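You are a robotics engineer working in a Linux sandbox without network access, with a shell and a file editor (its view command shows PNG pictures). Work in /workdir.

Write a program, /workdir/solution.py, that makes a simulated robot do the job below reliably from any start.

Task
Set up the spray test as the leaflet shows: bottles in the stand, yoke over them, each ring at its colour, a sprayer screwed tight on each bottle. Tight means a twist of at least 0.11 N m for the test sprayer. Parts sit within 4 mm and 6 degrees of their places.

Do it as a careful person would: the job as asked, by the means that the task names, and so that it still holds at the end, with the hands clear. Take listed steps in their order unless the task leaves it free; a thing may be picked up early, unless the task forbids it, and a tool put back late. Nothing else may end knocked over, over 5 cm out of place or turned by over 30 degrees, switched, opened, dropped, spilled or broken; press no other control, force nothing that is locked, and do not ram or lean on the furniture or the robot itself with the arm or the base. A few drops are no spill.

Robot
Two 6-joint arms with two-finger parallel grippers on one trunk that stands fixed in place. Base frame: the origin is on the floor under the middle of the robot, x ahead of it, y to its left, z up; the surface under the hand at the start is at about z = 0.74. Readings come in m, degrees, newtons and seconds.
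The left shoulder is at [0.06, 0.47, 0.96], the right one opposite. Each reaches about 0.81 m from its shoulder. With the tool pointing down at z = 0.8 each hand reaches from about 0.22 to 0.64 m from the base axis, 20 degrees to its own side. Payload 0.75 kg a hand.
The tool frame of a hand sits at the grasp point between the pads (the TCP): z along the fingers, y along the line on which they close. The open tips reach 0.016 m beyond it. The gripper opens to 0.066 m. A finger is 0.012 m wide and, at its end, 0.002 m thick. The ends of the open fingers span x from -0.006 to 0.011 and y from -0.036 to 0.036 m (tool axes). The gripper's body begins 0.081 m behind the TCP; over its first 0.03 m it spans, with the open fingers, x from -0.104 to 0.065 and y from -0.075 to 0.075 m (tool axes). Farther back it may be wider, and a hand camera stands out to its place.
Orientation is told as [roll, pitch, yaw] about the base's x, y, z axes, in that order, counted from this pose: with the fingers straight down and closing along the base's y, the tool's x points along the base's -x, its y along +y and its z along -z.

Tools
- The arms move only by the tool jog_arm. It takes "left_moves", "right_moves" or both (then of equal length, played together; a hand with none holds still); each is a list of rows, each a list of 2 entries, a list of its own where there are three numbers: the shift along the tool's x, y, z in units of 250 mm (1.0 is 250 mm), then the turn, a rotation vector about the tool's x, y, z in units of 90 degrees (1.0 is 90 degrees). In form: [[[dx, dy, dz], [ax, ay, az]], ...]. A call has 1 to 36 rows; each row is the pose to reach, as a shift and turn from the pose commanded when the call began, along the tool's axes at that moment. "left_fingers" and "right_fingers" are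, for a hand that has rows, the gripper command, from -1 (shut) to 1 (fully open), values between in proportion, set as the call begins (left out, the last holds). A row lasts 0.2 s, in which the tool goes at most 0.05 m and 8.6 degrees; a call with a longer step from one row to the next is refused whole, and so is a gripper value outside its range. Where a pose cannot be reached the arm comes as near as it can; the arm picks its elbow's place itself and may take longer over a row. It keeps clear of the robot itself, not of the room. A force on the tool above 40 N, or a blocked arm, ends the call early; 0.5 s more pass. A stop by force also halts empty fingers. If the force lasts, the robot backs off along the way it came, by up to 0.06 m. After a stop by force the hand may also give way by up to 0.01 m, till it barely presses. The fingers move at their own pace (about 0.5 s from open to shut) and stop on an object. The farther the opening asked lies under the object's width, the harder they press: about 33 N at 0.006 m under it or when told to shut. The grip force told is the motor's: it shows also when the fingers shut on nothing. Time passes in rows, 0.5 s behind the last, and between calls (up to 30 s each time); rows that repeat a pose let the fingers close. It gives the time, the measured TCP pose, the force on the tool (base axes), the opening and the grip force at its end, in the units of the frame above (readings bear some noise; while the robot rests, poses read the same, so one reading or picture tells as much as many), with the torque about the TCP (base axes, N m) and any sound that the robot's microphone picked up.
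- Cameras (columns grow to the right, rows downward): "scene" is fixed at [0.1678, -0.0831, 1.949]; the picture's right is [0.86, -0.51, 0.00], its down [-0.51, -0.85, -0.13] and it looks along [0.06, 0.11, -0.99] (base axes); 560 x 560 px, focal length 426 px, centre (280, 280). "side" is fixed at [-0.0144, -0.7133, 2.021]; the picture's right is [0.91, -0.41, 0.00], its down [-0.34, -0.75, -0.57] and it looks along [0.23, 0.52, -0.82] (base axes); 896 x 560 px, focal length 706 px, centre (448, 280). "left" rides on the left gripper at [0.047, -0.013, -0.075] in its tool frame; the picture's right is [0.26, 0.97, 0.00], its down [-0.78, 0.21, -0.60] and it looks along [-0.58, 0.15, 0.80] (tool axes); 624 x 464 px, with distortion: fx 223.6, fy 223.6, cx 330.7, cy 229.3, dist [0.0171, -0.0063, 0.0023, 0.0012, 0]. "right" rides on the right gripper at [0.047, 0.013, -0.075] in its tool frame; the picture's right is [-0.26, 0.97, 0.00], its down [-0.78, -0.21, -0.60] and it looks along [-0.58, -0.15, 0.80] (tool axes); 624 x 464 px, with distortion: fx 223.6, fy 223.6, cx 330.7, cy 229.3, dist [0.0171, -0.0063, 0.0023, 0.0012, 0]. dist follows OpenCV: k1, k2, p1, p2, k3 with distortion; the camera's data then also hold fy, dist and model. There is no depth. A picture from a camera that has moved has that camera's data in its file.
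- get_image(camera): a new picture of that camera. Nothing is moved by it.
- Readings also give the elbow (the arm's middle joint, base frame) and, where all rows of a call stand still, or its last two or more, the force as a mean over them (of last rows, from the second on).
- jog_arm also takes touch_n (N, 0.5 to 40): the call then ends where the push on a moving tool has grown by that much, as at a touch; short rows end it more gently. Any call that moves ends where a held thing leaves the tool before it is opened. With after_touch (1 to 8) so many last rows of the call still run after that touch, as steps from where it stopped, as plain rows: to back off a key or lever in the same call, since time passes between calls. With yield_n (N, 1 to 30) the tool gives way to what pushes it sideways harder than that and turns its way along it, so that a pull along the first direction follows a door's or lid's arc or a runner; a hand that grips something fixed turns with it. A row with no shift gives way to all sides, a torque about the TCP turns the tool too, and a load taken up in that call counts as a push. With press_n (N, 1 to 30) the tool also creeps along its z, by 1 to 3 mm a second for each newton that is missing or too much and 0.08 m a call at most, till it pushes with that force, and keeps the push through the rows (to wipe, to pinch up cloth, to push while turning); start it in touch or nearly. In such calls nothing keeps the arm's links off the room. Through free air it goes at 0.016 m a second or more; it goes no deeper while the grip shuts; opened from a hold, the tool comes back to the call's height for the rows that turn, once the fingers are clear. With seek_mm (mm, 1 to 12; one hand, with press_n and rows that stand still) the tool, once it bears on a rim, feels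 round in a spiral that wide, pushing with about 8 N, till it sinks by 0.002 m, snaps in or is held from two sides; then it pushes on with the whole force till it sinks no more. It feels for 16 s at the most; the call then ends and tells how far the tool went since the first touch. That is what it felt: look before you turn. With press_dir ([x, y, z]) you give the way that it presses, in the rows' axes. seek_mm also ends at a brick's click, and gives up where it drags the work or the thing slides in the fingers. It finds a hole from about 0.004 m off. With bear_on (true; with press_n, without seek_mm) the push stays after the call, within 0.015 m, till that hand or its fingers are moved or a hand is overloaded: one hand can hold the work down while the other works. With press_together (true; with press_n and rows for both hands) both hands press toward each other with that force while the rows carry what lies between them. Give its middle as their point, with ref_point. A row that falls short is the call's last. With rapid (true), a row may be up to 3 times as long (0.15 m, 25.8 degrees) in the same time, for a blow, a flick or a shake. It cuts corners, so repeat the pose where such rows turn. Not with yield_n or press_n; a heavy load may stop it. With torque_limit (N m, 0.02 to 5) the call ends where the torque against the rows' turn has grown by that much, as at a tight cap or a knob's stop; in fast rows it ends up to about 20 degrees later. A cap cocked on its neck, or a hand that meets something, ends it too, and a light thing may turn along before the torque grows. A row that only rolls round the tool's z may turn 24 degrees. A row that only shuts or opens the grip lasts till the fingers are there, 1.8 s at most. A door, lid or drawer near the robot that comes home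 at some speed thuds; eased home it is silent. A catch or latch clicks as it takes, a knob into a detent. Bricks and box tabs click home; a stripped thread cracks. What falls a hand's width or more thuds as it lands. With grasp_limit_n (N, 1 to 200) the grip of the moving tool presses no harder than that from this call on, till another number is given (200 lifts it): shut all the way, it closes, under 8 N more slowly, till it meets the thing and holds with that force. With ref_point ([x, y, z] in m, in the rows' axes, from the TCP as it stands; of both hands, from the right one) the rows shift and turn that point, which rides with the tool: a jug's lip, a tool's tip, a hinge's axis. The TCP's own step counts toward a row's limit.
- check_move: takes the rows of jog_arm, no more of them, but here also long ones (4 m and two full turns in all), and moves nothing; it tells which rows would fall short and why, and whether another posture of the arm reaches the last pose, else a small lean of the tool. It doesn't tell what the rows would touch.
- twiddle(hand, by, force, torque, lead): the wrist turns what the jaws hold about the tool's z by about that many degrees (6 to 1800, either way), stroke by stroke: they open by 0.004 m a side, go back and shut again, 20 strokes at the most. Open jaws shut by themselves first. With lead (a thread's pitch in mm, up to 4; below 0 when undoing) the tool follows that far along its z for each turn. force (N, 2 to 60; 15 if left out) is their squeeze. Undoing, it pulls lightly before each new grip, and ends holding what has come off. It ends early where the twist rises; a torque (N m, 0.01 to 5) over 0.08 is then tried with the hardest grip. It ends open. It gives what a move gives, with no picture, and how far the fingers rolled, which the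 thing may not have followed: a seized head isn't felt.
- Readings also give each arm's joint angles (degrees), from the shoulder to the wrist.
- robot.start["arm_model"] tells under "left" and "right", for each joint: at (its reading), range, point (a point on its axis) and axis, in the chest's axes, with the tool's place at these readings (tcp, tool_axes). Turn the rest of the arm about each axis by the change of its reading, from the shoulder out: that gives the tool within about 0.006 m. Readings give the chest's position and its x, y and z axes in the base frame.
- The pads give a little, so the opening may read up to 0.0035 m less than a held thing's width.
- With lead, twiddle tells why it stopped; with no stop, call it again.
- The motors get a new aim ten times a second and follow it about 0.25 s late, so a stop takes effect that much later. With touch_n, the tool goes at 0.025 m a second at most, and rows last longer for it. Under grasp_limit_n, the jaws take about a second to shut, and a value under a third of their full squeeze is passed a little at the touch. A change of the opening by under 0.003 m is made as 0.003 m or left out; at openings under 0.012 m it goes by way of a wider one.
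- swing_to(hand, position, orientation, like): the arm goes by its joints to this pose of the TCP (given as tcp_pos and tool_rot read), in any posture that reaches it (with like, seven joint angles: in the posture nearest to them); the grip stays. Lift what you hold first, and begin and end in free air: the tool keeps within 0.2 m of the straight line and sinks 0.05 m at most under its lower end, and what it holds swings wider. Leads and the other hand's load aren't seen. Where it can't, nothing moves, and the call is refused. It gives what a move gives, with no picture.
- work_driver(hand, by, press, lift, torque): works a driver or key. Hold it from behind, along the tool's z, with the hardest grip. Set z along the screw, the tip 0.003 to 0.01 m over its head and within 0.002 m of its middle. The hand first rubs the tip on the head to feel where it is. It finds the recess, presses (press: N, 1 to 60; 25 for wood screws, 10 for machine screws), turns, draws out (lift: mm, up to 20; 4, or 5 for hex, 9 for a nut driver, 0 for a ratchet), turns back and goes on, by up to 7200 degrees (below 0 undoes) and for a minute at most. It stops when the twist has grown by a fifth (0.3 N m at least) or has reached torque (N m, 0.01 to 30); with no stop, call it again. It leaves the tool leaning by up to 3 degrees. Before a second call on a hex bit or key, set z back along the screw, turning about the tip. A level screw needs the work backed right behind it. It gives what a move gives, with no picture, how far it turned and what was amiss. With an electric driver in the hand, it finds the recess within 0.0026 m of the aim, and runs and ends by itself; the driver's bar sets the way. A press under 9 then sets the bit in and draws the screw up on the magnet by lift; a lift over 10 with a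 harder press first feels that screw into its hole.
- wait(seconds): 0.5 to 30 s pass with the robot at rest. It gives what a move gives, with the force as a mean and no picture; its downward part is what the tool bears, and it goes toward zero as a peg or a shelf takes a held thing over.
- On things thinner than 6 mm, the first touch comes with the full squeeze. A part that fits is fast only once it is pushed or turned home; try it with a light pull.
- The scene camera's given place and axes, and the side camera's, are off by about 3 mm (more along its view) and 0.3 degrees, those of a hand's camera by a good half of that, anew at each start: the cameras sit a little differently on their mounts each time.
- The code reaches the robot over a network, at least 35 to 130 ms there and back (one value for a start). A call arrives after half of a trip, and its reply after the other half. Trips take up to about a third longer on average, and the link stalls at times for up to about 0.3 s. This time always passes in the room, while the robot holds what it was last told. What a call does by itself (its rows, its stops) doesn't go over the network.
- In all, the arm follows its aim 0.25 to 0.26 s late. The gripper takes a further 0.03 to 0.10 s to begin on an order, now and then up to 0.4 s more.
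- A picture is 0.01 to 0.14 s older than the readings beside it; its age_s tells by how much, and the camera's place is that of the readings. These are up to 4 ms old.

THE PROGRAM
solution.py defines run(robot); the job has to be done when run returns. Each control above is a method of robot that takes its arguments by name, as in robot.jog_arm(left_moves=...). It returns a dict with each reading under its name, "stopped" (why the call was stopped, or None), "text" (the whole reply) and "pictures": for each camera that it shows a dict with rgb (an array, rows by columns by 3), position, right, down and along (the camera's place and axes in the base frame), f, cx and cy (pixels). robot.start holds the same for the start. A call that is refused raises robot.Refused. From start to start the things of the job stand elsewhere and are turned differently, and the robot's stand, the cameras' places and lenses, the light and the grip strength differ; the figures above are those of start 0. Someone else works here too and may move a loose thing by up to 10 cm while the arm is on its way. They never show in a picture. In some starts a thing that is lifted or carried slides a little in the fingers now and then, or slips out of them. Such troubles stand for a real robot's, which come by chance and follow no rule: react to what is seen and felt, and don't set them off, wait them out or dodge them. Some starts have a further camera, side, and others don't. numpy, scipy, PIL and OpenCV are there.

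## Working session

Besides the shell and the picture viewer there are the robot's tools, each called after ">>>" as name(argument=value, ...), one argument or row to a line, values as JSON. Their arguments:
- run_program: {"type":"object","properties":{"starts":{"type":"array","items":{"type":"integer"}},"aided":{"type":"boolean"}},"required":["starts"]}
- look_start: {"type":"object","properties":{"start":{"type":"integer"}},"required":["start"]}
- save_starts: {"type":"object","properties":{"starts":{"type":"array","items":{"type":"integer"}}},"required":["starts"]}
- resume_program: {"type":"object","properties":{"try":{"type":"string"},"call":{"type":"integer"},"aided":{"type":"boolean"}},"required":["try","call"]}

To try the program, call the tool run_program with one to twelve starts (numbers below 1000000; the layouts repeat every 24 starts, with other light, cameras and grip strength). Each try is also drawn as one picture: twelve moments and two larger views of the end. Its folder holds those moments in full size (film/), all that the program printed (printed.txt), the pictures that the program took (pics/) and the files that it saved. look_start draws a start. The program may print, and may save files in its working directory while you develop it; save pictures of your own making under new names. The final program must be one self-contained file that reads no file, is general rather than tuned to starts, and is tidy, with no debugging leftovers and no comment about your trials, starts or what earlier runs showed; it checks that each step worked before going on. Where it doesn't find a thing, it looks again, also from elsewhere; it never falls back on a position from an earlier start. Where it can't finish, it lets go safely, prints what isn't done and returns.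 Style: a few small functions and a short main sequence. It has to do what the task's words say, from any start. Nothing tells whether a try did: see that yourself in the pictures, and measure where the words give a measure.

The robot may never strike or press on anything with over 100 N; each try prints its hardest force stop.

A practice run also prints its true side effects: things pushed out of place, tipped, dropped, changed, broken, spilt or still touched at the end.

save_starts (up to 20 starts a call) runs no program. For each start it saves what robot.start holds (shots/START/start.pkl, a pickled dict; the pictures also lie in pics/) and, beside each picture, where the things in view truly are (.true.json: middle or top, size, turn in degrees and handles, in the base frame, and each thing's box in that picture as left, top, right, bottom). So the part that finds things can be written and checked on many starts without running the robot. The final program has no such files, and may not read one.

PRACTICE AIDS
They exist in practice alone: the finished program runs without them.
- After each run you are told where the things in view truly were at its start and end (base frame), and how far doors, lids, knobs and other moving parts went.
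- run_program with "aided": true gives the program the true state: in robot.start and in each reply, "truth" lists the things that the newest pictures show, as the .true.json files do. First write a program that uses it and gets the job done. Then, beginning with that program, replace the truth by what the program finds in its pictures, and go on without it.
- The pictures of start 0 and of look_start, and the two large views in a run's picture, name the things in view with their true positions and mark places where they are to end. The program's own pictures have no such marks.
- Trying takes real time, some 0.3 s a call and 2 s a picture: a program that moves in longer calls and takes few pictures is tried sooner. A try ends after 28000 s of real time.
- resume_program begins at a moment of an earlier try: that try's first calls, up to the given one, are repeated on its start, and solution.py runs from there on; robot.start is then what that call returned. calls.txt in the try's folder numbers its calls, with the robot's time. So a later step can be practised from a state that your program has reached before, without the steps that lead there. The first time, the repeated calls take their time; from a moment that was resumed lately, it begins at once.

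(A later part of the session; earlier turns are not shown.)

```bash
cd /workdir; cat src/f_find.py; cat src/i_screw.py
```

```text
from e_cell import *


# ---------------------------------------------------------------- finding the parts

SIDEWAYS = turn(0, np.pi / 2)
RESTS = {BOTTLE: [pose(), SIDEWAYS], SPRAYER: [pose(), SIDEWAYS, inv(SIDEWAYS)]}
SURE = 0.55  # share of a part's edges that has to be found


def anchors(cell, search, colour):
    """The points over the table that have this colour of the shape's in most views, with their scores."""
    found = [np.zeros((0, 3))]
    for view, (maps, _) in zip(search.views, search.maps):
        rays = view.rays(np.argwhere(maps[colour] > 40)[:, ::-1] * 2.0) @ view.pose[:3, :3].T
        rays = rays[rays[:, 2] < -0.1]
        rays, eye = rays / rays[:, 2:], view.pose[:3, 3]
        rays = rng.permutation(rays[cell.over_table(eye + rays * (TABLE + 0.03 - eye[2]), -0.04)])[:50]
        found.append((eye + rays[:, None] * (TABLE + np.arange(0.004, 0.19, 0.004) - eye[2])[:, None]).reshape(-1, 3))
    points = np.concatenate(found)
    points = points[cell.over_table(points, -0.02)]
    total, seen = search.votes(points, colour)
    score, best = total / (seen + 2), []
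    while len(best) < 12 and len(score) and score.max() > 0.2:
        best.append((score.max(), points[score.argmax()], colour))
        score[norm(points - best[-1][1], axis=1) < np.clip(0.5 * search.shape.radius, 0.02, 0.04)] = -1
    return best


def guesses(shape, anchor, colour, n, tilts):
    """Poses that bring some point of that colour to the anchor, tilted about so much from a way that the shape rests."""
    rests = np.array(RESTS.get(shape, [pose()]))
    M = turn(2, rng.uniform(-np.pi, np.pi, n)) @ rests[rng.integers(len(rests), size=n)]
    M = nudge(M, np.c_[np.zeros((n, 3)), rng.normal(size=(n, 3)) * rng.choice(tilts, (n, 1))])
    return pose(anchor) @ M @ pose(-rng.choice(shape.points[shape.colours == shape.palette[colour]], n))


def lowest(shape, poses):
    return (poses[..., 2, :3] @ shape.corners.T).min(-1) + poses[..., 2, 3]


def match_at(search, anchor, colour):
    """The best fit of a shape at an anchor. It is tried resting on the table, then at any height, then at any tilt."""
    shape, best = search.shape, Thing('', search.shape, pose(anchor))
    rounds = [(800, [0], spread((5, 5, 0), (0, 0, 8))), (800, [0], spread(5, (0, 0, 8)))] + 6 * [(4000, [0.15, 0.5, 2], spread(6, 10))]
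    for n, tilts, steps in rounds:
        poses = guesses(shape, anchor, colour, n, tilts)
        if not steps[2]:
            poses[:, 2, 3] += TABLE - lowest(shape, poses)
        poses = poses[lowest(shape, poses) > TABLE - 0.008]
        if len(poses) and best.share < 0.66:
            found = [search.best(search.climb(poses, steps, 4), FREE)]
            if shape is BOTTLE:
                found.append(search.best(found[0].pose @ turn(2, rad([-30, 30])), FREE))
            if 0.3 < found[0].share < 0.6:
                found.append(search.best(scattered(found[0].pose, spread(5, 6), pose(found[0].middle()), 8), FREE))
            best = max([best, *found], key=lambda thing: thing.share)
    return best


def credible(search, thing):
    """Whether edges and colours in several views speak for a thing, and it is not one of the known ones."""
    agreement, seen = search.agreement(thing.pose)
    note('   credible?', thing.middle(), 'share %.2f agreement %.2f views %.1f' % (thing.share, agreement, seen))
    twins = [other.points() for other in search.known if other.shape is thing.shape]
    if twins and np.mean(cKDTree(np.concatenate(twins)).query(thing.points())[0] < 0.004) > 0.3:
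        return False
    return seen > 1.4 and thing.share > (0.4 if thing.shape in RINGS.values() and agreement > 0.55 else max(SURE, 0.74 - agreement))


def best_views(views, point, count):
    """The views that see a point nearest and from the most different directions."""
    views = [view for view in views if view.inside(view.pixels(view.local(point)), 20) and not view.hidden(point[None], [])[0]]
    sights, chosen = np.array([view.pose[:3, 3] - point for view in views]).reshape(-1, 3), []
    merit = np.array([view.f for view in views]) / norm(sights, axis=1).clip(0.25)
    for _ in range(min(count, len(views))):
        chosen.append(merit.argmax())
        merit *= norm(unit(sights) - unit(sights[chosen[-1]]), axis=1).clip(0, 0.6) + 1e-3
        merit[chosen] = -1
    return [views[k] for k in chosen]


def discover(cell, part, barren):
    """Looks for a part all over the table in the present views. barren gathers the anchors that led to nothing."""
    shape, known = part.shape, cell.things()
    search = Search(shape, cell.views, known)
    keys = [k for k, colour in enumerate(shape.palette) if colour not in DULL] or [0]
    for _, anchor, colour in sorted((row for k in keys for row in anchors(cell, search, k)), key=lambda row: -row[0]):
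        views = best_views(cell.views, anchor, 7)
        if len(barren) < 10 and len(views) > 1 and all(norm(anchor - point) > 0.012 for point in barren):
            near = Search(shape, views, known)
            thing = match_at(near, anchor, colour)
            note(part.name, 'anchor', anchor)
            if credible(near, thing):
                part.pose, part.share = thing.pose, thing.share
                return refine(cell, part, views)
            barren.append(anchor)


def refine(cell, part, views):
    """Fits a part anew; one that lies about flat on the table is taken to do so exactly."""
    others = cell.things([part])
    part.share = Fit(part, views, others, spread(4, 6), reaches=(2, 1.5, 1, 1)).share
    if part.shape in RINGS.values() and lean(part.pose) > np.pi / 2:
        part.pose = part.pose @ shift(z=0.01) @ turn(0, np.pi)
    if part.shape is not SPRAYER and lean(part.pose) < 0.004 / part.shape.radius and abs(part.pose[2, 3] - TABLE) < 0.004:
        part.pose = shift(*part.pose[:2, 3], TABLE) @ turn(2, heading(part.pose))
        part.share = Fit(part, views, others, STANDING, reaches=(1.5, 1)).share


def missing(cell):
    return [part for part in cell.parts if part.pose is None]


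def discover_all(cell):
    barren = {}
    for part in missing(cell):
        discover(cell, part, barren.setdefault(part.shape, []))


def list_parts():
    return ([Thing('yoke', YOKE)] + [Thing('bottle', BOTTLE) for _ in LANES] + [Thing('sprayer', SPRAYER) for _ in LANES]
            + [Thing(f'{colour} ring', shape) for colour, shape in RINGS.items()])
from h_move import *


# ---------------------------------------------------------------- screwing a sprayer tight

THREAD = rad(452)  # from where a sprayer is set on to its hard stop; it is tight in the last 20 degrees
NOTCH, LIFT_OFF = rad(5), 0.04
# Where the shut fingers push the head round: direction of that end from the nozzle, radius and height of their circle,
# the notches behind it at which they come down and at which they meet it, and a cost.
LEVERS = ((0, 0.039, 0.164, 11, 5, 0.0), (0, 0.039, 0.164, 17, 5, 0.2), (np.pi, 0.03, 0.172, 18, 9, 0.6))


class Stroke:
    """Tool poses, a notch apart, in which the fingers go clockwise round a sprayer; after idle of them they meet one end of its head."""

    def __init__(self, arm, tools, idle, end):
        self.arm, self.tools, self.idle, self.end = arm, tools, idle, end


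def strokes(arm, sprayer, lever):
    """The longest stroke that an arm can reach for each way of holding the hand, with its cost."""
    end, radius, height, behind, meet, cost = lever
    hands = (around(np.arange(0, 50, 8))[:, None] @ turn(2, rad([0, 90, 180, 270]))).reshape(-1, 4, 4)
    hands = hands @ shift(z=0.012 / -hands[:, 2, 2] - 0.016)
    wanted = int(max(THREAD - sprayer.turned, rad(20)) / NOTCH) + 15
    angles = heading(sprayer.pose) + end - NOTCH * np.arange(-behind, wanted - meet)
    circle = shift(*sprayer.pose[:2, 3], TABLE + height) @ shift(radius * np.cos(angles), radius * np.sin(angles))
    tools, balls = circle[::4] @ hands[:, None], gripper_balls(0.001)[len(BODY_BALLS):]
    x, y, z = np.moveaxis(carry(tools, balls[:, :3]) - sprayer.pose[:3, 3], -1, 0)
    over_head = (np.hypot((np.hypot(x, y) - 0.013).clip(0), (z - 0.058).clip(0)) - balls[:, 3]).min(2) > -0.001
    q = arm.solve(tools)
    smooth = np.abs(np.diff(q, axis=1, prepend=q[:, :1])).max(2) < 0.4
    strains = np.maximum(strain(q), strain(arm.solve(shift(z=LIFT_OFF) @ tools)))
    strains = np.maximum.accumulate(np.where(over_head & smooth, strains, np.inf), 1)
    gains = 4 * np.arange(q.shape[1]) - behind + meet
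    costs = cost + 1.5 * (np.pi - lean(hands))[:, None] + strains + np.where(gains < 8, np.inf, 5 * (1 - gains / gains[-1]))
    costs[:, -1] -= 1 - 2 * cost
    for hand, row in zip(hands, costs):
        if row.min() < np.inf:
            yield row.min() + 6 * (end == sprayer.jammed), Stroke(arm, circle[:4 * row.argmin() + 1] @ hand, behind - meet, end)


def plan_stroke(cell, sprayer):
    balls, rooms = gripper_balls(0.001), {arm: (cell.room(arm, [sprayer], True), cell.room(arm, alone=True)) for arm in cell.arms}
    options = [option for arm in cell.arms for lever in LEVERS for option in strokes(arm, sprayer, lever)]
    for _, stroke in sorted(options, key=lambda option: option[0] + cell.wariness(option[1].tools[::3]).max()):
        arm, tools = stroke.arm, stroke.tools
        q, down = arm.solve(tools), arm.solve(shift(z=np.linspace(0, LIFT_OFF, 4)) @ tools[0])
        if not np.isnan(np.r_[q, down]).any() and rooms[arm][1].clearance(down, balls).min() > 0.002:
            if rooms[arm][0].clearance(q[:73:4], balls).min() > 0.002:
                return stroke
    raise Setback('no hand can turn the sprayer')


def crank(arm, tools, free):
    """Goes through the poses till the sprayer holds the fingers back; the first free ones in longer strides.
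    Gives the last pose's index and whether it was held back."""
    k, lags, push = 0, {0: 0.0}, 0.0
    while k < len(tools) - 1:
        stop = min(k + (5 if k < free else 2 if push < 5 else 1), len(tools) - 1)
        try:
            arm.follow(arm.solve(tools[k + 1:stop + 1]), 0.008, 0.0)
        except Setback:
            arm.anchor()
            return k, True
        k, way = stop, unit(tools[stop, :3, 3] - tools[stop - 1, :3, 3])
        lags[k], push = -arm.miss()[:3] @ way, -arm.force @ way
        stalled = lags[k] - np.interp(k - 3, list(lags), list(lags.values())) > 0.006
        note('   crank', k, 'lag %.1f push %.1f z %.1f' % (lags[k] * 1000, push, arm.miss()[2] * 1000), arm.force)
        if lags[k] > (0.006 if push > 13 else 0.013 if stalled else 0.022):
            return k, True
    return k, False


def tighten(cell, sprayer):
    """Turns a seated sprayer by one stroke. It is tight where it has held the fingers back and a picture shows it
    at the end of its thread, or where several strokes in a row cannot turn it any farther."""
    stroke, before = plan_stroke(cell, sprayer), sprayer.pose
    arm, tools = stroke.arm, stroke.tools
    note('crank', arm.side, 'tilt %.0f' % (180 - deg(lean(tools[0]))), 'yaw %.0f idle %d steps %d' % (deg(heading(before)), stroke.idle, len(tools)))
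    cell.go(arm, arm.solve(shift(z=LIFT_OFF) @ tools[0]))
    arm.grip(0)
    cell.views = []
    sprayer.forget()
    if arm.feel(tools[0]):
        raise Setback('the fingers do not get beside the sprayer')
    k, held = crank(arm, tools, stroke.idle + (THREAD - sprayer.turned) / NOTCH - 12)
    slack = int(norm(arm.miss()[:3]) / 0.003)
    arm.follow(arm.solve(tools[max(k - 2 - slack, 0):k + 1][::-1]), 0.008, 0.0)
    arm.line(shift(z=LIFT_OFF) @ arm.tool(arm.goal), 0.01)
    arm.grip(OPEN)
    view, gone = cell.picture(arm), NOTCH * (k - stroke.idle - slack)
    search = OutlineSearch(SPRAYER, [view], cell.things(), before @ turn(2, -gone))
    poses = shift(*before[:2, 3], TABLE + 0.113) @ turn(2, rad(np.arange(0, 360, 3)))
    seen = search.best(search.climb(poses, spread(1, (1, 1, 3)), 3), spread(2, (2, 2, 10)))
    turned = gone + wrap(heading(before) - heading(seen.pose) - gone)
    note('cranked', k, held, 'share %.2f gone %.0f turned %.0f lean %.1f' % (seen.share, deg(gone), deg(turned), deg(lean(seen.pose))), (seen.pose[:3, 3] - before[:3, 3]) * 1000)
    show('cranked', view, [seen], cell.things())
    sprayer.turned += turned if seen.share > 0.4 else gone
    if seen.share < 0.4:
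        raise Setback('the sprayer is not to be seen after turning it')
    on_bottle = norm(seen.pose[:3, 3] - poses[0, :3, 3]) < 0.01 and lean(seen.pose) < rad(7)
    sprayer.pose = poses[0] @ turn(2, heading(seen.pose)) if on_bottle else seen.pose
    sprayer.stalls = sprayer.stalls + 1 if held and abs(turned) < rad(5) else 0
    short = THREAD - sprayer.turned
    sprayer.tight = held and abs(gone - turned) < rad(25) and (abs(short) < rad(9) or sprayer.stalls > 3 * (short > rad(15)))
    sprayer.jammed = stroke.end if held and short > rad(40) else None
    if not sprayer.tight and held:
        cell.mishaps = np.r_[cell.mishaps, [tools[max(k - slack, 0)]]]
    if not sprayer.tight and (turned < rad(10) or short < -np.pi):
        raise Setback('the sprayer does not come tight')
```

```bash
cd /workdir; cat src/a_core.py src/b_shapes.py
```

```text
import itertools
from contextlib import suppress
from functools import lru_cache

import cv2
import numpy as np
from scipy.spatial import cKDTree
from scipy.spatial.transform import Rotation

cv2.setNumThreads(1)
rad, deg, norm, inv = np.radians, np.degrees, np.linalg.norm, np.linalg.inv
X, Z = np.eye(3)[::2]
TABLE = 0.74
rng = np.random.default_rng(1)


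class Setback(Exception):
    """A step did not go as planned; the parts have to be looked at anew."""


# ---------------------------------------------------------------- poses (4 x 4 matrices, or stacks of them)

def pose(p=(0, 0, 0), R=np.eye(3)):
    M = np.zeros(np.broadcast_shapes(np.shape(p)[:-1], np.shape(R)[:-2]) + (4, 4))
    M[..., :3, :3], M[..., :3, 3], M[..., 3, 3] = R, p, 1
    return M


def shift(x=0.0, y=0.0, z=0.0):
    return pose(np.stack(np.broadcast_arrays(x, y, z), -1))


def turn(axis, angle):
    """Pose that turns by angle (rad) about the axis 0, 1 or 2."""
    M = pose(np.zeros(np.shape(angle) + (3,)))
    i, j = (axis + 1) % 3, (axis + 2) % 3
    M[..., i, i] = M[..., j, j] = np.cos(angle)
    M[..., j, i] = np.sin(angle)
    M[..., i, j] = -M[..., j, i]
    return M


def gap(A, B):
    """Shift and rotation vector, in the room's axes, that take pose A to pose B."""
    R = B[..., :3, :3] @ A[..., :3, :3].swapaxes(-1, -2)
    return np.concatenate([B[..., :3, 3] - A[..., :3, 3], Rotation.from_matrix(R).as_rotvec()], -1)


def nudge(M, v):
    """The pose M shifted and turned about its own origin, in the room's axes."""
    return pose(M[..., :3, 3] + v[..., :3], Rotation.from_rotvec(v[..., 3:]).as_matrix() @ M[..., :3, :3])


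def carry(M, points):
    offset = M[..., None, :3, 3] if M.ndim > 2 else M[:3, 3]
    return np.asarray(points) @ M[..., :3, :3].swapaxes(-1, -2) + offset


def unit(v):
    return v / (norm(v, axis=-1, keepdims=True) + 1e-12)


def wrap(angle, period=2 * np.pi):
    return (angle + period / 2) % period - period / 2


def heading(M):
    return np.arctan2(M[..., 1, 0], M[..., 0, 0])


def lean(M):
    return np.arccos(np.clip(M[..., 2, 2], -1, 1))


def grid(*axes):
    """Every combination of the given values, as one flat array for each axis."""
    return [a.ravel() for a in np.meshgrid(*axes, indexing='ij')]


DOWN = turn(1, np.pi)


def hand_pose(p, yaw=0.0, tilt=0.0):
    """Tool pose at p: fingers down, then tipped by tilt toward the direction yaw."""
    return pose(p) @ turn(2, yaw) @ turn(1, -tilt) @ DOWN


# ---------------------------------------------------------------- kinematics of the right arm; the left is its mirror image

SHOULDER = np.array([0.06, -0.47, 0.96])
UPPER_ARM, CROOK, FOREARM, HAND = 0.30585, rad(11.227), 0.3, 0.1997
LIMITS = rad([[-95, 120], [-85, 66], [28, 168], [-165, 165], [12, 119], [-168, 168]])
AXES = (2, 1, 1, 0, 1, 0)
LINKS = (pose(SHOULDER), pose(), turn(1, CROOK) @ shift(z=UPPER_ARM) @ turn(1, -CROOK - np.pi / 2), shift(FOREARM), pose(), pose())
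FLANGE = shift(HAND) @ turn(1, np.pi / 2)


def chain(q):
    """The six joint frames and the tool frame."""
    M, frames = pose(), []
    for link, axis, angle in zip(LINKS, AXES, np.moveaxis(q, -1, 0)):
        M = M @ link @ turn(axis, angle)
        frames.append(M)
    return np.array(frames + [M @ FLANGE])


def posture(M):
    """Joint angles for a tool pose, with the elbow up and the wrist bent forward; NaN where out of reach."""
    R = M[..., :3, :3] @ FLANGE[:3, :3].T
    x, y, z = np.moveaxis(M[..., :3, 3] - R[..., 0] * HAND - SHOULDER, -1, 0)
    cosine = (x * x + y * y + z * z - UPPER_ARM ** 2 - FOREARM ** 2) / (2 * UPPER_ARM * FOREARM)
    bend, waist = np.arccos(np.where(np.abs(cosine) < 1, cosine, np.nan)), np.arctan2(y, x)
    upper = np.arctan2(np.hypot(x, y), z) - np.arctan2(FOREARM * np.sin(bend), UPPER_ARM + FOREARM * np.cos(bend))
    W = (turn(1, np.pi / 2 - upper - bend) @ turn(2, -waist))[..., :3, :3] @ R
    return np.stack([waist, upper - CROOK, bend + CROOK, np.arctan2(W[..., 1, 0], -W[..., 2, 0]),
                     np.arccos(np.clip(W[..., 0, 0], -1, 1)), np.arctan2(W[..., 0, 1], W[..., 0, 2])], -1)


def friction_band(q):
    """Middle and half width of the band in which sag and friction leave each joint, counted from its command."""
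    frames = chain(q)
    upper, fore = np.sin(q[1] + CROOK), np.cos(q[1] + q[2] - np.pi / 2)
    along = frames[6, :3, 2]
    out = along @ frames[0, :3, 0]
    roll, pitch = (np.cross(along, -Z) @ frames[k, :3, AXES[k]] for k in (3, 4))
    rising = np.array([-0.22, -0.28 + 0.42 * upper + 0.21 * fore + 0.15 * out, -0.97 + 0.9 * fore,
                       -0.16 + 0.75 * roll, -0.21 + 0.3 * pitch, -0.33])
    falling = np.array([0.18, 1.55 + 1.74 * upper + 0.1 * fore + 0.12 * out, 0.23 + 0.63 * fore,
                        0.13 + 0.75 * roll, 0.21 + 0.3 * pitch, 0.2])
    return rad(rising + falling) / 2, rad(falling - rising) / 2
from a_core import *


# ---------------------------------------------------------------- shapes (written in mm)

def outline(a, b, r, z=0.0, n=6):
    """Rectangle of half sides a and b with corners of radius r at height z; a circle where a = b = r."""
    t = (np.arange(4 * n) + 0.5) * np.pi / 2 / n
    corners = np.c_[np.cos(t), np.sin(t)]
    return np.c_[np.sign(corners) * [a - r, b - r] + corners * r * 2 / (1 + np.cos(t[0])), z + 0 * t]


def lathe(*profile, at=(0, 0), n=6):
    return np.array([outline(r, r, r, z, n) for r, z in profile]) + [*at, 0]


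def box(a, b, low, high, at=(0, 0)):
    return np.array([outline(a, b, 0, z, 1) for z in (low, high)]) + [*at, 0]


def bar(*sections):
    """Solid through rectangles, each given by (x, z) of two opposite sides and its half width."""
    return np.array([[(x0, -w, z0), (x0, w, z0), (x1, w, z1), (x1, -w, z1)] for x0, z0, x1, z1, w in sections], float)


def skin(rings):
    """Outward-facing triangles of the solid that runs through these outlines."""
    a, b = rings[:-1], np.roll(rings, -1, 1)[:-1]
    c, d = np.roll(rings, -1, 1)[1:], rings[1:]
    faces = [np.stack(f, -2).reshape(-1, 3, 3) for f in ((a, b, c), (a, c, d))]
    if not np.allclose(rings[0], rings[-1]):
        faces += [np.stack(np.broadcast_arrays(r[0], r[1:-1], r[2:]), 1) for r in (rings[0][::-1], rings[-1])]
    faces = np.concatenate(faces)
    return faces if np.linalg.det(faces).sum() > 0 else faces[:, ::-1]


def normals(faces):
    return np.cross(faces[:, 1] - faces[:, 0], faces[:, 2] - faces[:, 0])


def spread_along(a, b, step):
    n = max(1, round(norm(b - a) / step))
    return a + (b - a) * ((np.arange(n) + 0.5) / n)[:, None]


def sprinkle(faces, step):
    """Evenly spread points on triangles."""
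    area = norm(normals(faces), axis=1) / 2
    n = int(6 * area.sum() / step ** 2) + 8
    k = rng.choice(len(faces), n, p=area / area.sum())
    points = np.einsum('nk,nkd->nd', rng.dirichlet([1, 1, 1], n), faces[k])
    return points[np.unique(np.floor(points / step + 0.5) @ [1, 1e3, 1e6], return_index=True)[1]]


class Shape:
    """Coloured solids, with lines and coloured spots drawn on their upper faces; a spot of no colour is a hole."""

    def __init__(self, solids, lines=(), spots=(), step=0.004):
        self.solids = [skin(rings / 1000) for rings, _ in solids]
        self.faces = np.concatenate(self.solids)
        self.corners = np.unique(self.faces.reshape(-1, 3), axis=0)
        rows = [row for faces in self.solids for row in self.folds(faces, 0.7 * step)]
        for line, drawn in [*((line, True) for line in lines), *spots]:
            for a, b in zip(line / 1000, np.roll(line / 1000, -1, 0)):
                wall = Z if drawn else np.cross(Z, unit(b - a))
                rows += [(p, unit(b - a), Z, wall, X * bool(drawn)) for p in spread_along(a, b, 0.7 * step)]
        self.edges = rng.permutation(np.array(rows))
        patches = [sprinkle(faces, step) for faces in self.solids]
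        self.points = np.concatenate(patches)
        self.colours = np.repeat([colour for _, colour in solids], [len(patch) for patch in patches]).astype('U8')
        for rim, colour in spots:
            self.colours[self.within(rim)] = colour
        self.cut([rim for rim, colour in spots if not colour])
        self.middle = (self.corners.min(0) + self.corners.max(0)) / 2
        self.radius = norm(self.corners - self.middle, axis=1).max()
        self.palette = sorted(set(self.colours) - {''})
        groups = [rng.permutation(self.points[self.colours == colour]) for colour in self.palette]
        sizes = np.sqrt([len(group) for group in groups])
        groups = [group[:int(130 * size / sizes.sum())] for group, size in zip(groups, sizes)] or [np.zeros((0, 3))]
        self.probes = np.concatenate(groups), np.repeat(np.arange(len(groups)), [len(group) for group in groups])

    def within(self, rim):
        return np.all(np.cross(np.roll(rim, -1, 0) - rim, self.points[:, None] * 1000 - rim)[..., 2] > 0, 1)

    def cut(self, rims):
        for rim in rims:
            outside = ~self.within(rim)
            self.points, self.colours = self.points[outside], self.colours[outside]

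    @staticmethod
    def folds(faces, step):
        """Points on the edges: place, direction, both faces' normals, and X where the edge is sharp."""
        sides = {}
        for face, normal in zip(faces.round(7), unit(normals(faces))):
            for a, b in zip(face, np.roll(face, 1, 0)):
                sides.setdefault(frozenset((tuple(a), tuple(b))), []).append(normal)
        for ends, pair in sides.items():
            if len(ends) == len(pair) == 2 and pair[0] @ pair[1] < 0.997:
                a, b = np.array(sorted(ends))
                for p in spread_along(a, b, step):
                    yield p, unit(b - a), *pair, X * (pair[0] @ pair[1] < 0.6)


LANES = {'blue': (54, 54), 'red': (54, -54), 'green': (-54, 54), 'yellow': (-54, -54)}

STAND = Shape([(box(86, 112, 8, 34), 'grey'), (box(86, 132, 0, 8), 'dark')]
              + [(lathe((9, 34), (9, 93.3), (r, 93.3), (r, 106), at=(0, y), n=3), '') for r, y in ((3.7, 100), (5.6, -100))],
              [outline(23, 23, 0, 32, 1) + [x, y, 0] for x, y in LANES.values()])
STAND.cut([outline(25, 25, 0, 0, 1) + [x, y, 0] for x, y in LANES.values()])
RACK = Shape([(box(22, 115, 106, 112), ''), (box(26, 135, 0, 8), 'dark')] + [(box(22, 3, 8, 106, (0, y)), '') for y in (112, -112)])
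RACK.cut([outline(8, 8, 8) + [0, y, 0] for y in (-84, -28, 28, 84)])
LEAFLET = Shape([(bar((-95.5, 0, -93, 0, 210), (54, 265, 56, 264, 210)), 'pale'), (box(95, 210, 0, 1), '')], step=0.008)
BOTTLE = Shape([(np.array([*(outline(a, a, r, z) for a, r, z in ((20.8, 7, 0), (22, 7, 3), (22, 7, 70), (19.9, 9, 76))),
                           *lathe((13.35, 81.5), (13.25, 110), (12.35, 111.5), (12.35, 114))]), 'pale')], [outline(10.3, 10.3, 10.3, 114)])
YOKE = Shape([(box(81.8, 111.7, 0, 6), 'dark'), (lathe((6, 6), (6, 18), (10, 18), (10, 38), (8.3, 40), n=4), '')],
             spots=[(outline(r, r, r, 6) + [0, y, 0], '') for r, y in ((5.2, 100), (6.9, -100))]
             + [(outline(15.2, 15.2, 15.2, 6) + [x, y, 0], '') for x, y in LANES.values()]
             + [(outline(9.8, 9.8, 9.8, 6) + [x, np.sign(y) * 92.3, 0], colour) for colour, (x, y) in LANES.items()])
RINGS = {colour: Shape([(lathe((18.3, 0), (18.3, 9.9), (14.5, 9.9), (14.5, 0), (18.3, 0)), colour)], step=0.003) for colour in LANES}
SPRAYER = Shape([(bar(*((x, low, x, high, w) for x, low, high, w in (
    (-30.6, 43.7, 44.3, 10.4), (-27.2, 34.7, 60.4, 12), (-23.8, 25.4, 62, 12.7), (-18.4, 25.2, 64.6, 13.6), (-6, 24.4, 62, 13.8),
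    (9.8, 25.6, 58.6, 13.5), (21, 31.3, 56.2, 11.7), (29, 34, 54.7, 10.3)))), 'white'),
    (lathe((15.7, 0), (15.7, 15.8), (9.2, 15.8), (9.2, 24.5)), 'white'),
    (lathe((2, -95), (2, 0), n=2), 'white'),
    (np.array([outline(9.1, 9.1, 4.1, x, 2) for x in (31, 44)])[..., ::-1] + [0, 0, 43.8], 'purple'),
    (bar((19.7, 29, 25.4, 31, 7.3), (23.9, 17, 29, 19, 7.3), (29.8, 8, 33.3, 11, 7.3), (35.5, 2.3, 40.6, 3.7, 7.3)), 'purple')], step=0.003)
FINGER = Shape([(np.array([[(x0, y0, z), (x1, y0, z), (x1, y1, z), (x0, y1, z)] for z, x0, x1, y0, y1 in (
    (16, -5, 10, -1, 4), (0, -9, 12, 0, 10), (-25, -19, 19, 2, 23), (-58, -31, 31, 4, 31), (-77, -32, 32, 4, 31))], float), '')], step=0.03)
PALM = Shape([(box(33, 78, -112, -79, (-2, 0)), ''), (box(34, 32, -215, -112), ''), (box(44, 24, -145, -98, (-75, 0)), ''),
              (box(22, 28, -135, -92, (52, 0)), '')], step=0.03)
LIMB = Shape([(box(45, 55, -30, 330), '')], step=0.05)
PLATFORM = Shape([(box(210, 606, 767, 830, (-33, 0)), '')], step=0.1)
```

```bash
cd /workdir; cat src/c_vision.py
```

```text
from b_shapes import *


# ---------------------------------------------------------------- pictures

# Bounds on log(red / green), log(green / blue) and log brightness, each counted from the table top's.
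COLOURS = {'purple': ((-0.12, -3, -3), (0.12, -0.42, 1)), 'blue': ((-2, -3, -3), (-0.13, -0.36, 1)),
           'green': ((-3, -0.05, -3), (-0.22, 2, 1)), 'red': ((0.18, -0.4, -3), (3, 0.2, 1)),
           'yellow': ((-0.15, 0.2, -3), (0.22, 3, 1)), 'pale': ((-0.11, -0.18, -0.7), (-0.015, -0.05, 1)),
           'white': ((-0.13, -0.36, -0.7), (-0.03, -0.14, 1)), 'grey': ((-0.17, -0.32, -0.5), (-0.06, -0.15, 0.15)),
           'dark': ((-0.17, -0.32, -3), (-0.03, -0.1, -0.42))}
DULL = ('pale', 'white', 'grey', 'dark')
FAR = 9999


class Thing:
    def __init__(self, name, shape, place=None):
        self.name, self.shape, self.pose, self.last, self.share = name, shape, place, place, 0.0
        self.turned, self.stalls, self.jammed, self.tight = 0.0, 0, None, False
        self.spots, self.shunts = np.zeros((0, 4, 4)), 0

    def points(self):
        return carry(self.pose, self.shape.points)

    def middle(self):
        return carry(self.pose, self.shape.middle)

    def forget(self):
        if self.pose is not None:
            self.pose, self.last = None, self.pose


def cast(faces, points):
    """For points in a camera's frame, the share of the way to each at which the first face is met."""
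    faces = faces[np.linalg.det(faces) < -1e-16]
    if not len(faces):
        return np.full(len(points), np.inf)
    planes, nearness = np.float32(inv(faces).transpose(2, 1, 0)), []
    for batch in np.array_split(np.float32(points), len(points) * len(faces) // 200000 + 1):
        a, b, c = batch @ planes
        nearness.append(np.where(np.minimum(np.minimum(a, b), c) >= 0, a + b + c, 0).max(1))
    return 1 / np.concatenate(nearness).clip(1e-9)


def camera_pose(picture):
    axes = np.transpose([picture[k] for k in ('right', 'down', 'along')])
    return pose(picture['position'], Rotation.from_matrix(axes).as_matrix())


@lru_cache(8)
def edge_tensor(view):
    """Products of the changes in lightness and colour along both axes, taken in linear light, where blur does not shift an edge."""
    light = cv2.GaussianBlur(cv2.cvtColor(np.float32(np.linspace(0, 1, 256) ** 2.2)[view.rgb], cv2.COLOR_RGB2XYZ), (0, 0), 0.65)
    gain = (cv2.GaussianBlur(light, (0, 0), 3) + 0.008) ** (-2 / 3) / 3
    to_lab = np.float32([[0, 116, 0], [763, -750, 0], [0, 300, -292]])
    gx, gy = (cv2.transform(cv2.Scharr(light, -1, *d, scale=1 / 32) * gain, to_lab) for d in ((1, 0), (0, 1)))
    return cv2.merge([cv2.transform(a * b, np.ones((1, 3))) for a, b in ((gx, gx), (gx, gy), (gy, gy))])


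class View:
    """A picture, the place it was taken from, and the parts of the robot that stand in it."""

    def __init__(self, picture, place, table=None):
        self.pose, self.screens = place, []
        self.f, self.centre = picture['f'], np.array([picture['cx'], picture['cy']]) - 0.5
        self.rgb = picture['rgb']
        self.size = np.array(self.rgb.shape[1::-1])
        if picture.get('dist') is not None:
            K = np.array([[self.f, 0, self.centre[0]], [0, self.f, self.centre[1]], [0, 0, 1]])
            maps = cv2.initUndistortRectifyMap(K, np.array(picture['dist']), None, K, self.size, cv2.CV_32FC2)
            self.rgb = cv2.remap(self.rgb, *maps, cv2.INTER_CUBIC, borderMode=cv2.BORDER_REPLICATE)
        soft = cv2.GaussianBlur(self.rgb.astype(np.float32), (0, 0), 0.65)[::2, ::2]
        r, g, b = np.log(soft + 6).transpose(2, 0, 1)
        self.tint = np.float16([r - g, g - b, (r + g + b) / 3]).transpose(1, 2, 0)
        self.glare = soft.min(2) > 238
        self.table = self.table_tint() if table is None else table
        self.depths = {}

    def table_tint(self):
        x, y = grid(np.arange(0.25, 0.7, 0.01), np.arange(-0.5, 0.5, 0.01))
        pixels = self.pixels(self.local(np.c_[x, y, TABLE + 0 * x]))
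        tint = np.float32(self.tint[tuple((pixels[self.inside(pixels)] / 2).astype(int).T[::-1])])
        warm = (tint[:, 1] > np.percentile(tint[:, 1], 90) - 0.06) & (tint[:, 2] > np.percentile(tint[:, 2], 90) - 0.5)
        return np.median(tint[warm], 0)

    def local(self, points):
        return carry(inv(self.pose), points)

    def pixels(self, local):
        return local[..., :2] * (self.f / np.maximum(local[..., 2:], 1e-4)) + self.centre

    def rays(self, pixels):
        return np.c_[(pixels - self.centre) / self.f, np.ones(len(pixels))]

    def inside(self, pixels, border=5):
        return np.all((pixels > border) & (pixels < self.size - 1 - border), -1)

    def hidden(self, points, things, slack=0.003):
        """Which points lie behind one of these things or a part of the robot."""
        local = self.local(points)
        distance = norm(local, axis=1)
        hidden = np.zeros(len(points), bool)
        for thing in [*self.screens, *things]:
            M = inv(self.pose) @ thing.pose
            middle, radius = carry(M, thing.shape.middle), thing.shape.radius
            near = ~hidden & (norm(np.cross(local, middle), axis=1) < radius * distance) & (norm(middle) - radius < distance)
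            if near.any():
                hidden[near] = cast(carry(M, thing.shape.faces), local[near]) < 1 - slack / distance[near]
        return hidden

    def depth(self, thing):
        """Window of the half-size picture that a thing takes up, and its depth there in mm."""
        M = inv(self.pose) @ thing.pose
        if id(thing) not in self.depths or np.abs(self.depths[id(thing)][0] - M).max() > 1e-3:
            depth = np.full(self.tint.shape[:2], FAR, np.uint16)
            for faces in (carry(M, faces) for faces in thing.shape.solids):
                pixels = self.pixels(faces.reshape(-1, 3)) / 2
                (u0, v0), (u1, v1) = np.clip([pixels.min(0), pixels.max(0) + 2], 0, depth.shape[::-1]).astype(int)
                if faces[..., 2].max() > 0 and u1 > u0 and v1 > v0:
                    v, u = grid(np.arange(v0, v1), np.arange(u0, u1))
                    depth[v, u] = np.minimum(depth[v, u], 1000 * cast(faces, self.rays(np.c_[u, v] * 2.0)))
            u, v, w, h = cv2.boundingRect((depth < FAR).astype(np.uint8))
            self.depths[id(thing)] = M, np.s_[v:v + h, u:u + w], depth[v:v + h, u:u + w].copy()
        return self.depths[id(thing)][1:]

    def evidence(self, colours, known):
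        """Maps of how far each pixel speaks for each colour (%), leaving aside what the known things explain, and of their depth."""
        maps, tint = [], np.float32(self.tint - self.table)
        for colour in colours:
            low, high = np.float32(COLOURS[colour])
            margin = np.minimum(tint - low, high - tint) / np.float32([0.02, 0.03, 0.15] if colour in DULL else [0.05, 0.1, 0.2])
            maps.append(np.where(self.glare & (colour in ('pale', 'white')), 0.6, margin.min(2).clip(-0.6, 1)))
        nearest = np.full(self.tint.shape[:2], FAR, np.uint16)
        explained = np.zeros(np.shape(maps), np.uint8)
        for thing in [*self.screens, *known]:
            window, depth = self.depth(thing)
            nearest[window] = np.minimum(nearest[window], depth)
            for colour, mask in zip(colours, explained):
                if colour in DULL or colour in thing.shape.palette or thing.shape is LEAFLET:
                    mask[window] |= depth < FAR
        maps = np.where([cv2.dilate(mask, None) for mask in explained], np.minimum(maps, 0.2), maps)
        return np.int8(100 * maps), nearest

    def edges(self, thing, others, most=350, framed=True):
        """Points and directions of the thing's edges that can be seen from here, in its own frame."""
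        p, along, first, second, sharp = thing.shape.edges.transpose(1, 0, 2)
        sight = carry(inv(thing.pose), self.pose[:3, 3]) - p
        first, second = (first * sight).sum(1) > 0, (second * sight).sum(1) > 0
        k = np.flatnonzero((first != second) | (first & (sharp[:, 0] > 0)))[:3 * most]
        k = k[np.abs((unit(sight[k]) * along[k]).sum(1)) < 0.97]
        k = k[self.inside(self.pixels(self.local(carry(thing.pose, p[k]))))] if framed else k
        k = k[~self.hidden(carry(thing.pose, p[k]), [thing, *others])][:most]
        return p[k], along[k]

    def across(self, place, points, along):
        """Pixels of edge points, the direction across each edge, and how a shift in the room moves it that way."""
        local = self.local(carry(place, points))
        pixels = self.pixels(local)
        d = unit(self.pixels(self.local(carry(place, points + 1e-4 * along))) - pixels)
        n = np.c_[-d[:, 1], d[:, 0]]
        z = local[:, 2:].clip(1e-3)
        return pixels, n, (np.c_[n, -(n * local[:, :2] / z).sum(1)] * self.f / z) @ self.pose[:3, :3].T

    def match(self, pixels, n, reach):
        """How far along n the likeliest edge of the picture lies from each pixel, and how clear it is (0 to 1)."""
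        s = np.arange(-np.ceil(2.5 * reach + 1), np.ceil(2.5 * reach + 1) + 0.1, 0.5)
        samples = (pixels[:, None] + s[:, None] * n[:, None]).astype(np.float32)
        xx, xy, yy = cv2.remap(edge_tensor(self), samples, None, cv2.INTER_CUBIC).transpose(2, 0, 1)
        square = (xx * n[:, :1] ** 2 + 2 * xy * n[:, :1] * n[:, 1:] + yy * n[:, 1:] ** 2).clip(0)
        g = np.sqrt(square)
        clear = (g - np.sqrt((xx + yy - square).clip(0)) - 0.3).clip(0)
        clear = (clear / (clear + 1.5))[:, 1:-1] * (g[:, 1:-1] >= np.maximum(g[:, :-2], g[:, 2:]))
        i, k = np.arange(len(n)), (clear * np.exp(-0.5 * (s[1:-1] / reach) ** 2)).argmax(1)
        a, b, c = g[i, k], g[i, k + 1], g[i, k + 2]
        return s[k + 1] + 0.25 * (a - c) / np.minimum(a - 2 * b + c, -1e-6) * (clear[i, k] > 0), clear[i, k]

    def pull(self, place, edges, reach):
        """How a thing's pose would have to change to fit the picture: Jacobian, misses and weights."""
        pixels, n, lever = self.across(place, *edges)
        return np.c_[lever, np.cross(edges[0] @ place[:3, :3].T, lever)], *self.match(pixels, n, reach)


# ---------------------------------------------------------------- fitting shapes to pictures

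def spread(mm, degrees):
    """Uncertainty of a pose: mm along and degrees about three axes, each one number or three."""
    return np.r_[np.broadcast_to(mm, 3) / 1000, rad(np.broadcast_to(degrees, 3))]


FREE = spread(30, 30)
STANDING = spread((30, 30, 0.3), (0.2, 0.2, 30))


class Fit:
    """Moves a thing till its edges lie on those in the views, keeping within doubt (told in a frame) of where it was.
    It may begin from another pose than that."""

    def __init__(self, thing, views, others, doubt=FREE, frame=None, reaches=(4, 3, 2, 1.5, 1, 1), begin=None):
        start, root = thing.pose, np.eye(6)
        if frame is not None:
            root[:3, 3:] = np.cross(np.eye(3), start[:3, 3] - frame[:3, 3])
            root = np.kron(np.eye(2), frame[:3, :3].T) @ root
        prior = root.T / doubt ** 2 @ root
        thing.pose = self.pose = start if begin is None else begin
        self.share, self.count, self.merit, self.information = 0.0, 0, 0.0, np.zeros((6, 6))
        for k, reach in enumerate(reaches):
            if k % 2 == 0:
                seen = [(view, edges) for view in views for edges in [view.edges(thing, others)] if len(edges[0]) > 8]
            if not seen:
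                return
            J, miss, clear = (np.concatenate(a) for a in zip(*(view.pull(thing.pose, edges, reach) for view, edges in seen)))
            step, offset = np.zeros(6), gap(start, thing.pose)
            for _ in range(4):
                weighted = J.T * clear / 4 / (1 + ((miss - J @ step) / reach) ** 2) ** 2
                step = np.linalg.solve(weighted @ J + prior, weighted @ miss - prior @ offset)
            thing.pose = self.pose = nudge(thing.pose, step)
        found = (clear > 0.2) & (np.abs(miss - J @ step) < np.maximum(0.9, 0.0006 * norm(J[:, :3], axis=1)))
        self.share, self.count, self.information = found.mean(), len(found), weighted @ J
        self.merit = found.sum() / (len(found) + 20) - 0.004 * (offset + step) @ prior @ (offset + step)


def scattered(place, doubt, frame, n):
    """Random poses within doubt (told in a frame) of a place."""
    return frame @ nudge(pose(), rng.normal(size=(n, 6)) * doubt) @ inv(frame) @ place


def likeliest(shape, place, view, others, doubt, frame):
    """The best fit of a shape to one view within doubt of a place. Unless the first one is plain, many more are tried."""
    best = Fit(Thing('', shape, place), [view], others, doubt, frame, (5, 4, 3, 2, 1.5, 1.5))
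    for k, begin in enumerate(scattered(place, doubt, frame, 50)):
        if best.count < 70 or best.share > (0.82 if k < 20 else 0.68):
            break
        fit = Fit(Thing('', shape, place), [view], others, doubt, frame, (12, 8, 6, 4, 3, 2, 1.5, 1.5), begin)
        best = fit if fit.merit > best.merit + 0.01 else best
    return best


class Search:
    """Finds a shape in several views by its colours."""

    def __init__(self, shape, views, known):
        self.shape, self.views, self.known = shape, views, known
        self.maps = [view.evidence(shape.palette, known) for view in views]

    def votes(self, points, colours):
        """Sum over the views of what speaks for these colours at these points, and the number of views that see each."""
        total, count = np.zeros((2, *points.shape[:-1]), np.float32)
        for view, (maps, nearest) in zip(self.views, self.maps):
            M = np.float32(np.array([[view.f / 2, 0, view.centre[0] / 2 + 0.5], [0, view.f / 2, view.centre[1] / 2 + 0.5], [0, 0, 1]])
                           @ inv(view.pose)[:3])
            u, v, z = (M[:, :3] @ np.float32(points).reshape(-1, 3).T + M[:, 3:]).reshape(3, *total.shape)
            z = np.maximum(z, 1e-3)
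            u, v, (h, w) = u / z, v / z, nearest.shape
            seen = (u > 0) & (u < w) & (v > 0) & (v < h)
            index = (v.astype(np.int32) * w + u.astype(np.int32)) * seen
            seen &= 1000 * z - 4.5 < nearest.take(index)
            total += maps.take(index + colours * (h * w)) * seen
            count += seen
        return total / 100, count

    def score(self, poses):
        points, colours = self.shape.probes
        batches = np.array_split(poses, len(poses) // 500 + 1)
        return np.concatenate([self.votes(carry(M, points), colours)[0].mean(1) for M in batches])

    def agreement(self, place):
        """Mean evidence for the shape at this place (-0.6 to 1), and from how many views it is seen on average."""
        total, count = self.votes(carry(place, self.shape.probes[0]), self.shape.probes[1])
        return total.sum() / max(count.sum(), 1), count.mean()

    def climb(self, poses, doubt, keep=5):
        """The best few of these poses, each improved by ever smaller random steps."""
        points, best = self.shape.probes[0], []
        ranked = poses[np.argsort(-self.score(poses))[:300]]
        while len(ranked) and len(best) < keep:
            best.append(ranked[0] @ pose(self.shape.middle))
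            ranked = ranked[norm(carry(ranked, points) - carry(ranked[0], points), axis=2).mean(1) > 0.4 * self.shape.radius]
        best = np.array(best)
        for size in np.geomspace(1, 0.12, 9):
            steps = rng.normal(0, size, (len(best), 70, 6)) * doubt
            steps[:, 0] = 0
            tries = nudge(np.repeat(best, 70, 0), steps.reshape(-1, 6))
            scores = self.score(tries @ pose(-self.shape.middle)).reshape(-1, 70)
            best = tries[scores.argmax(1) + 70 * np.arange(len(best))]
        return best @ pose(-self.shape.middle)

    def best(self, poses, doubt, frame=None):
        """The one of these poses that fits best by edges and colours once it is fitted, as a thing."""
        found = []
        for place in poses:
            thing = Thing('', self.shape, place)
            thing.share = Fit(thing, self.views, self.known, doubt, frame, (5, 4, 3, 2, 1.5, 1)).share
            found.append((thing, thing.share + 0.3 * self.agreement(thing.pose)[0]))
        return max(found, key=lambda row: row[1])[0]


class OutlineSearch(Search):
    """Finds a large shape by its edges, too; from the typical pose it shows about the same ones."""

    def __init__(self, shape, views, known, typical):
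        super().__init__(shape, views, known)
        self.fields = []
        for view in views:
            xx, xy, yy = edge_tensor(view).transpose(2, 0, 1)
            field = cv2.GaussianBlur(np.dstack([xx - yy, 2 * xy]) / (xx + yy + 9)[..., None], (0, 0), 1.8)
            self.fields.append((field.view(np.complex64)[..., 0], *view.edges(Thing('', shape, typical), [], 110, False)))

    def score(self, poses):
        total = 0.15 * super().score(poses)
        for view, (field, points, along) in zip(self.views, self.fields):
            for batch in np.array_split(np.arange(len(poses)), len(poses) // 500 + 1):
                a, b = (view.pixels(view.local(carry(poses[batch], p))) for p in (points, points + 0.001 * along))
                u, v = np.moveaxis(np.clip(a + 0.5, 0, view.size - 1).astype(int), 2, 0)
                total[batch] -= ((field[v, u] * (unit(b - a) @ [1, -1j]) ** 2).real * view.inside(a)).sum(1) / 110
        return total
```

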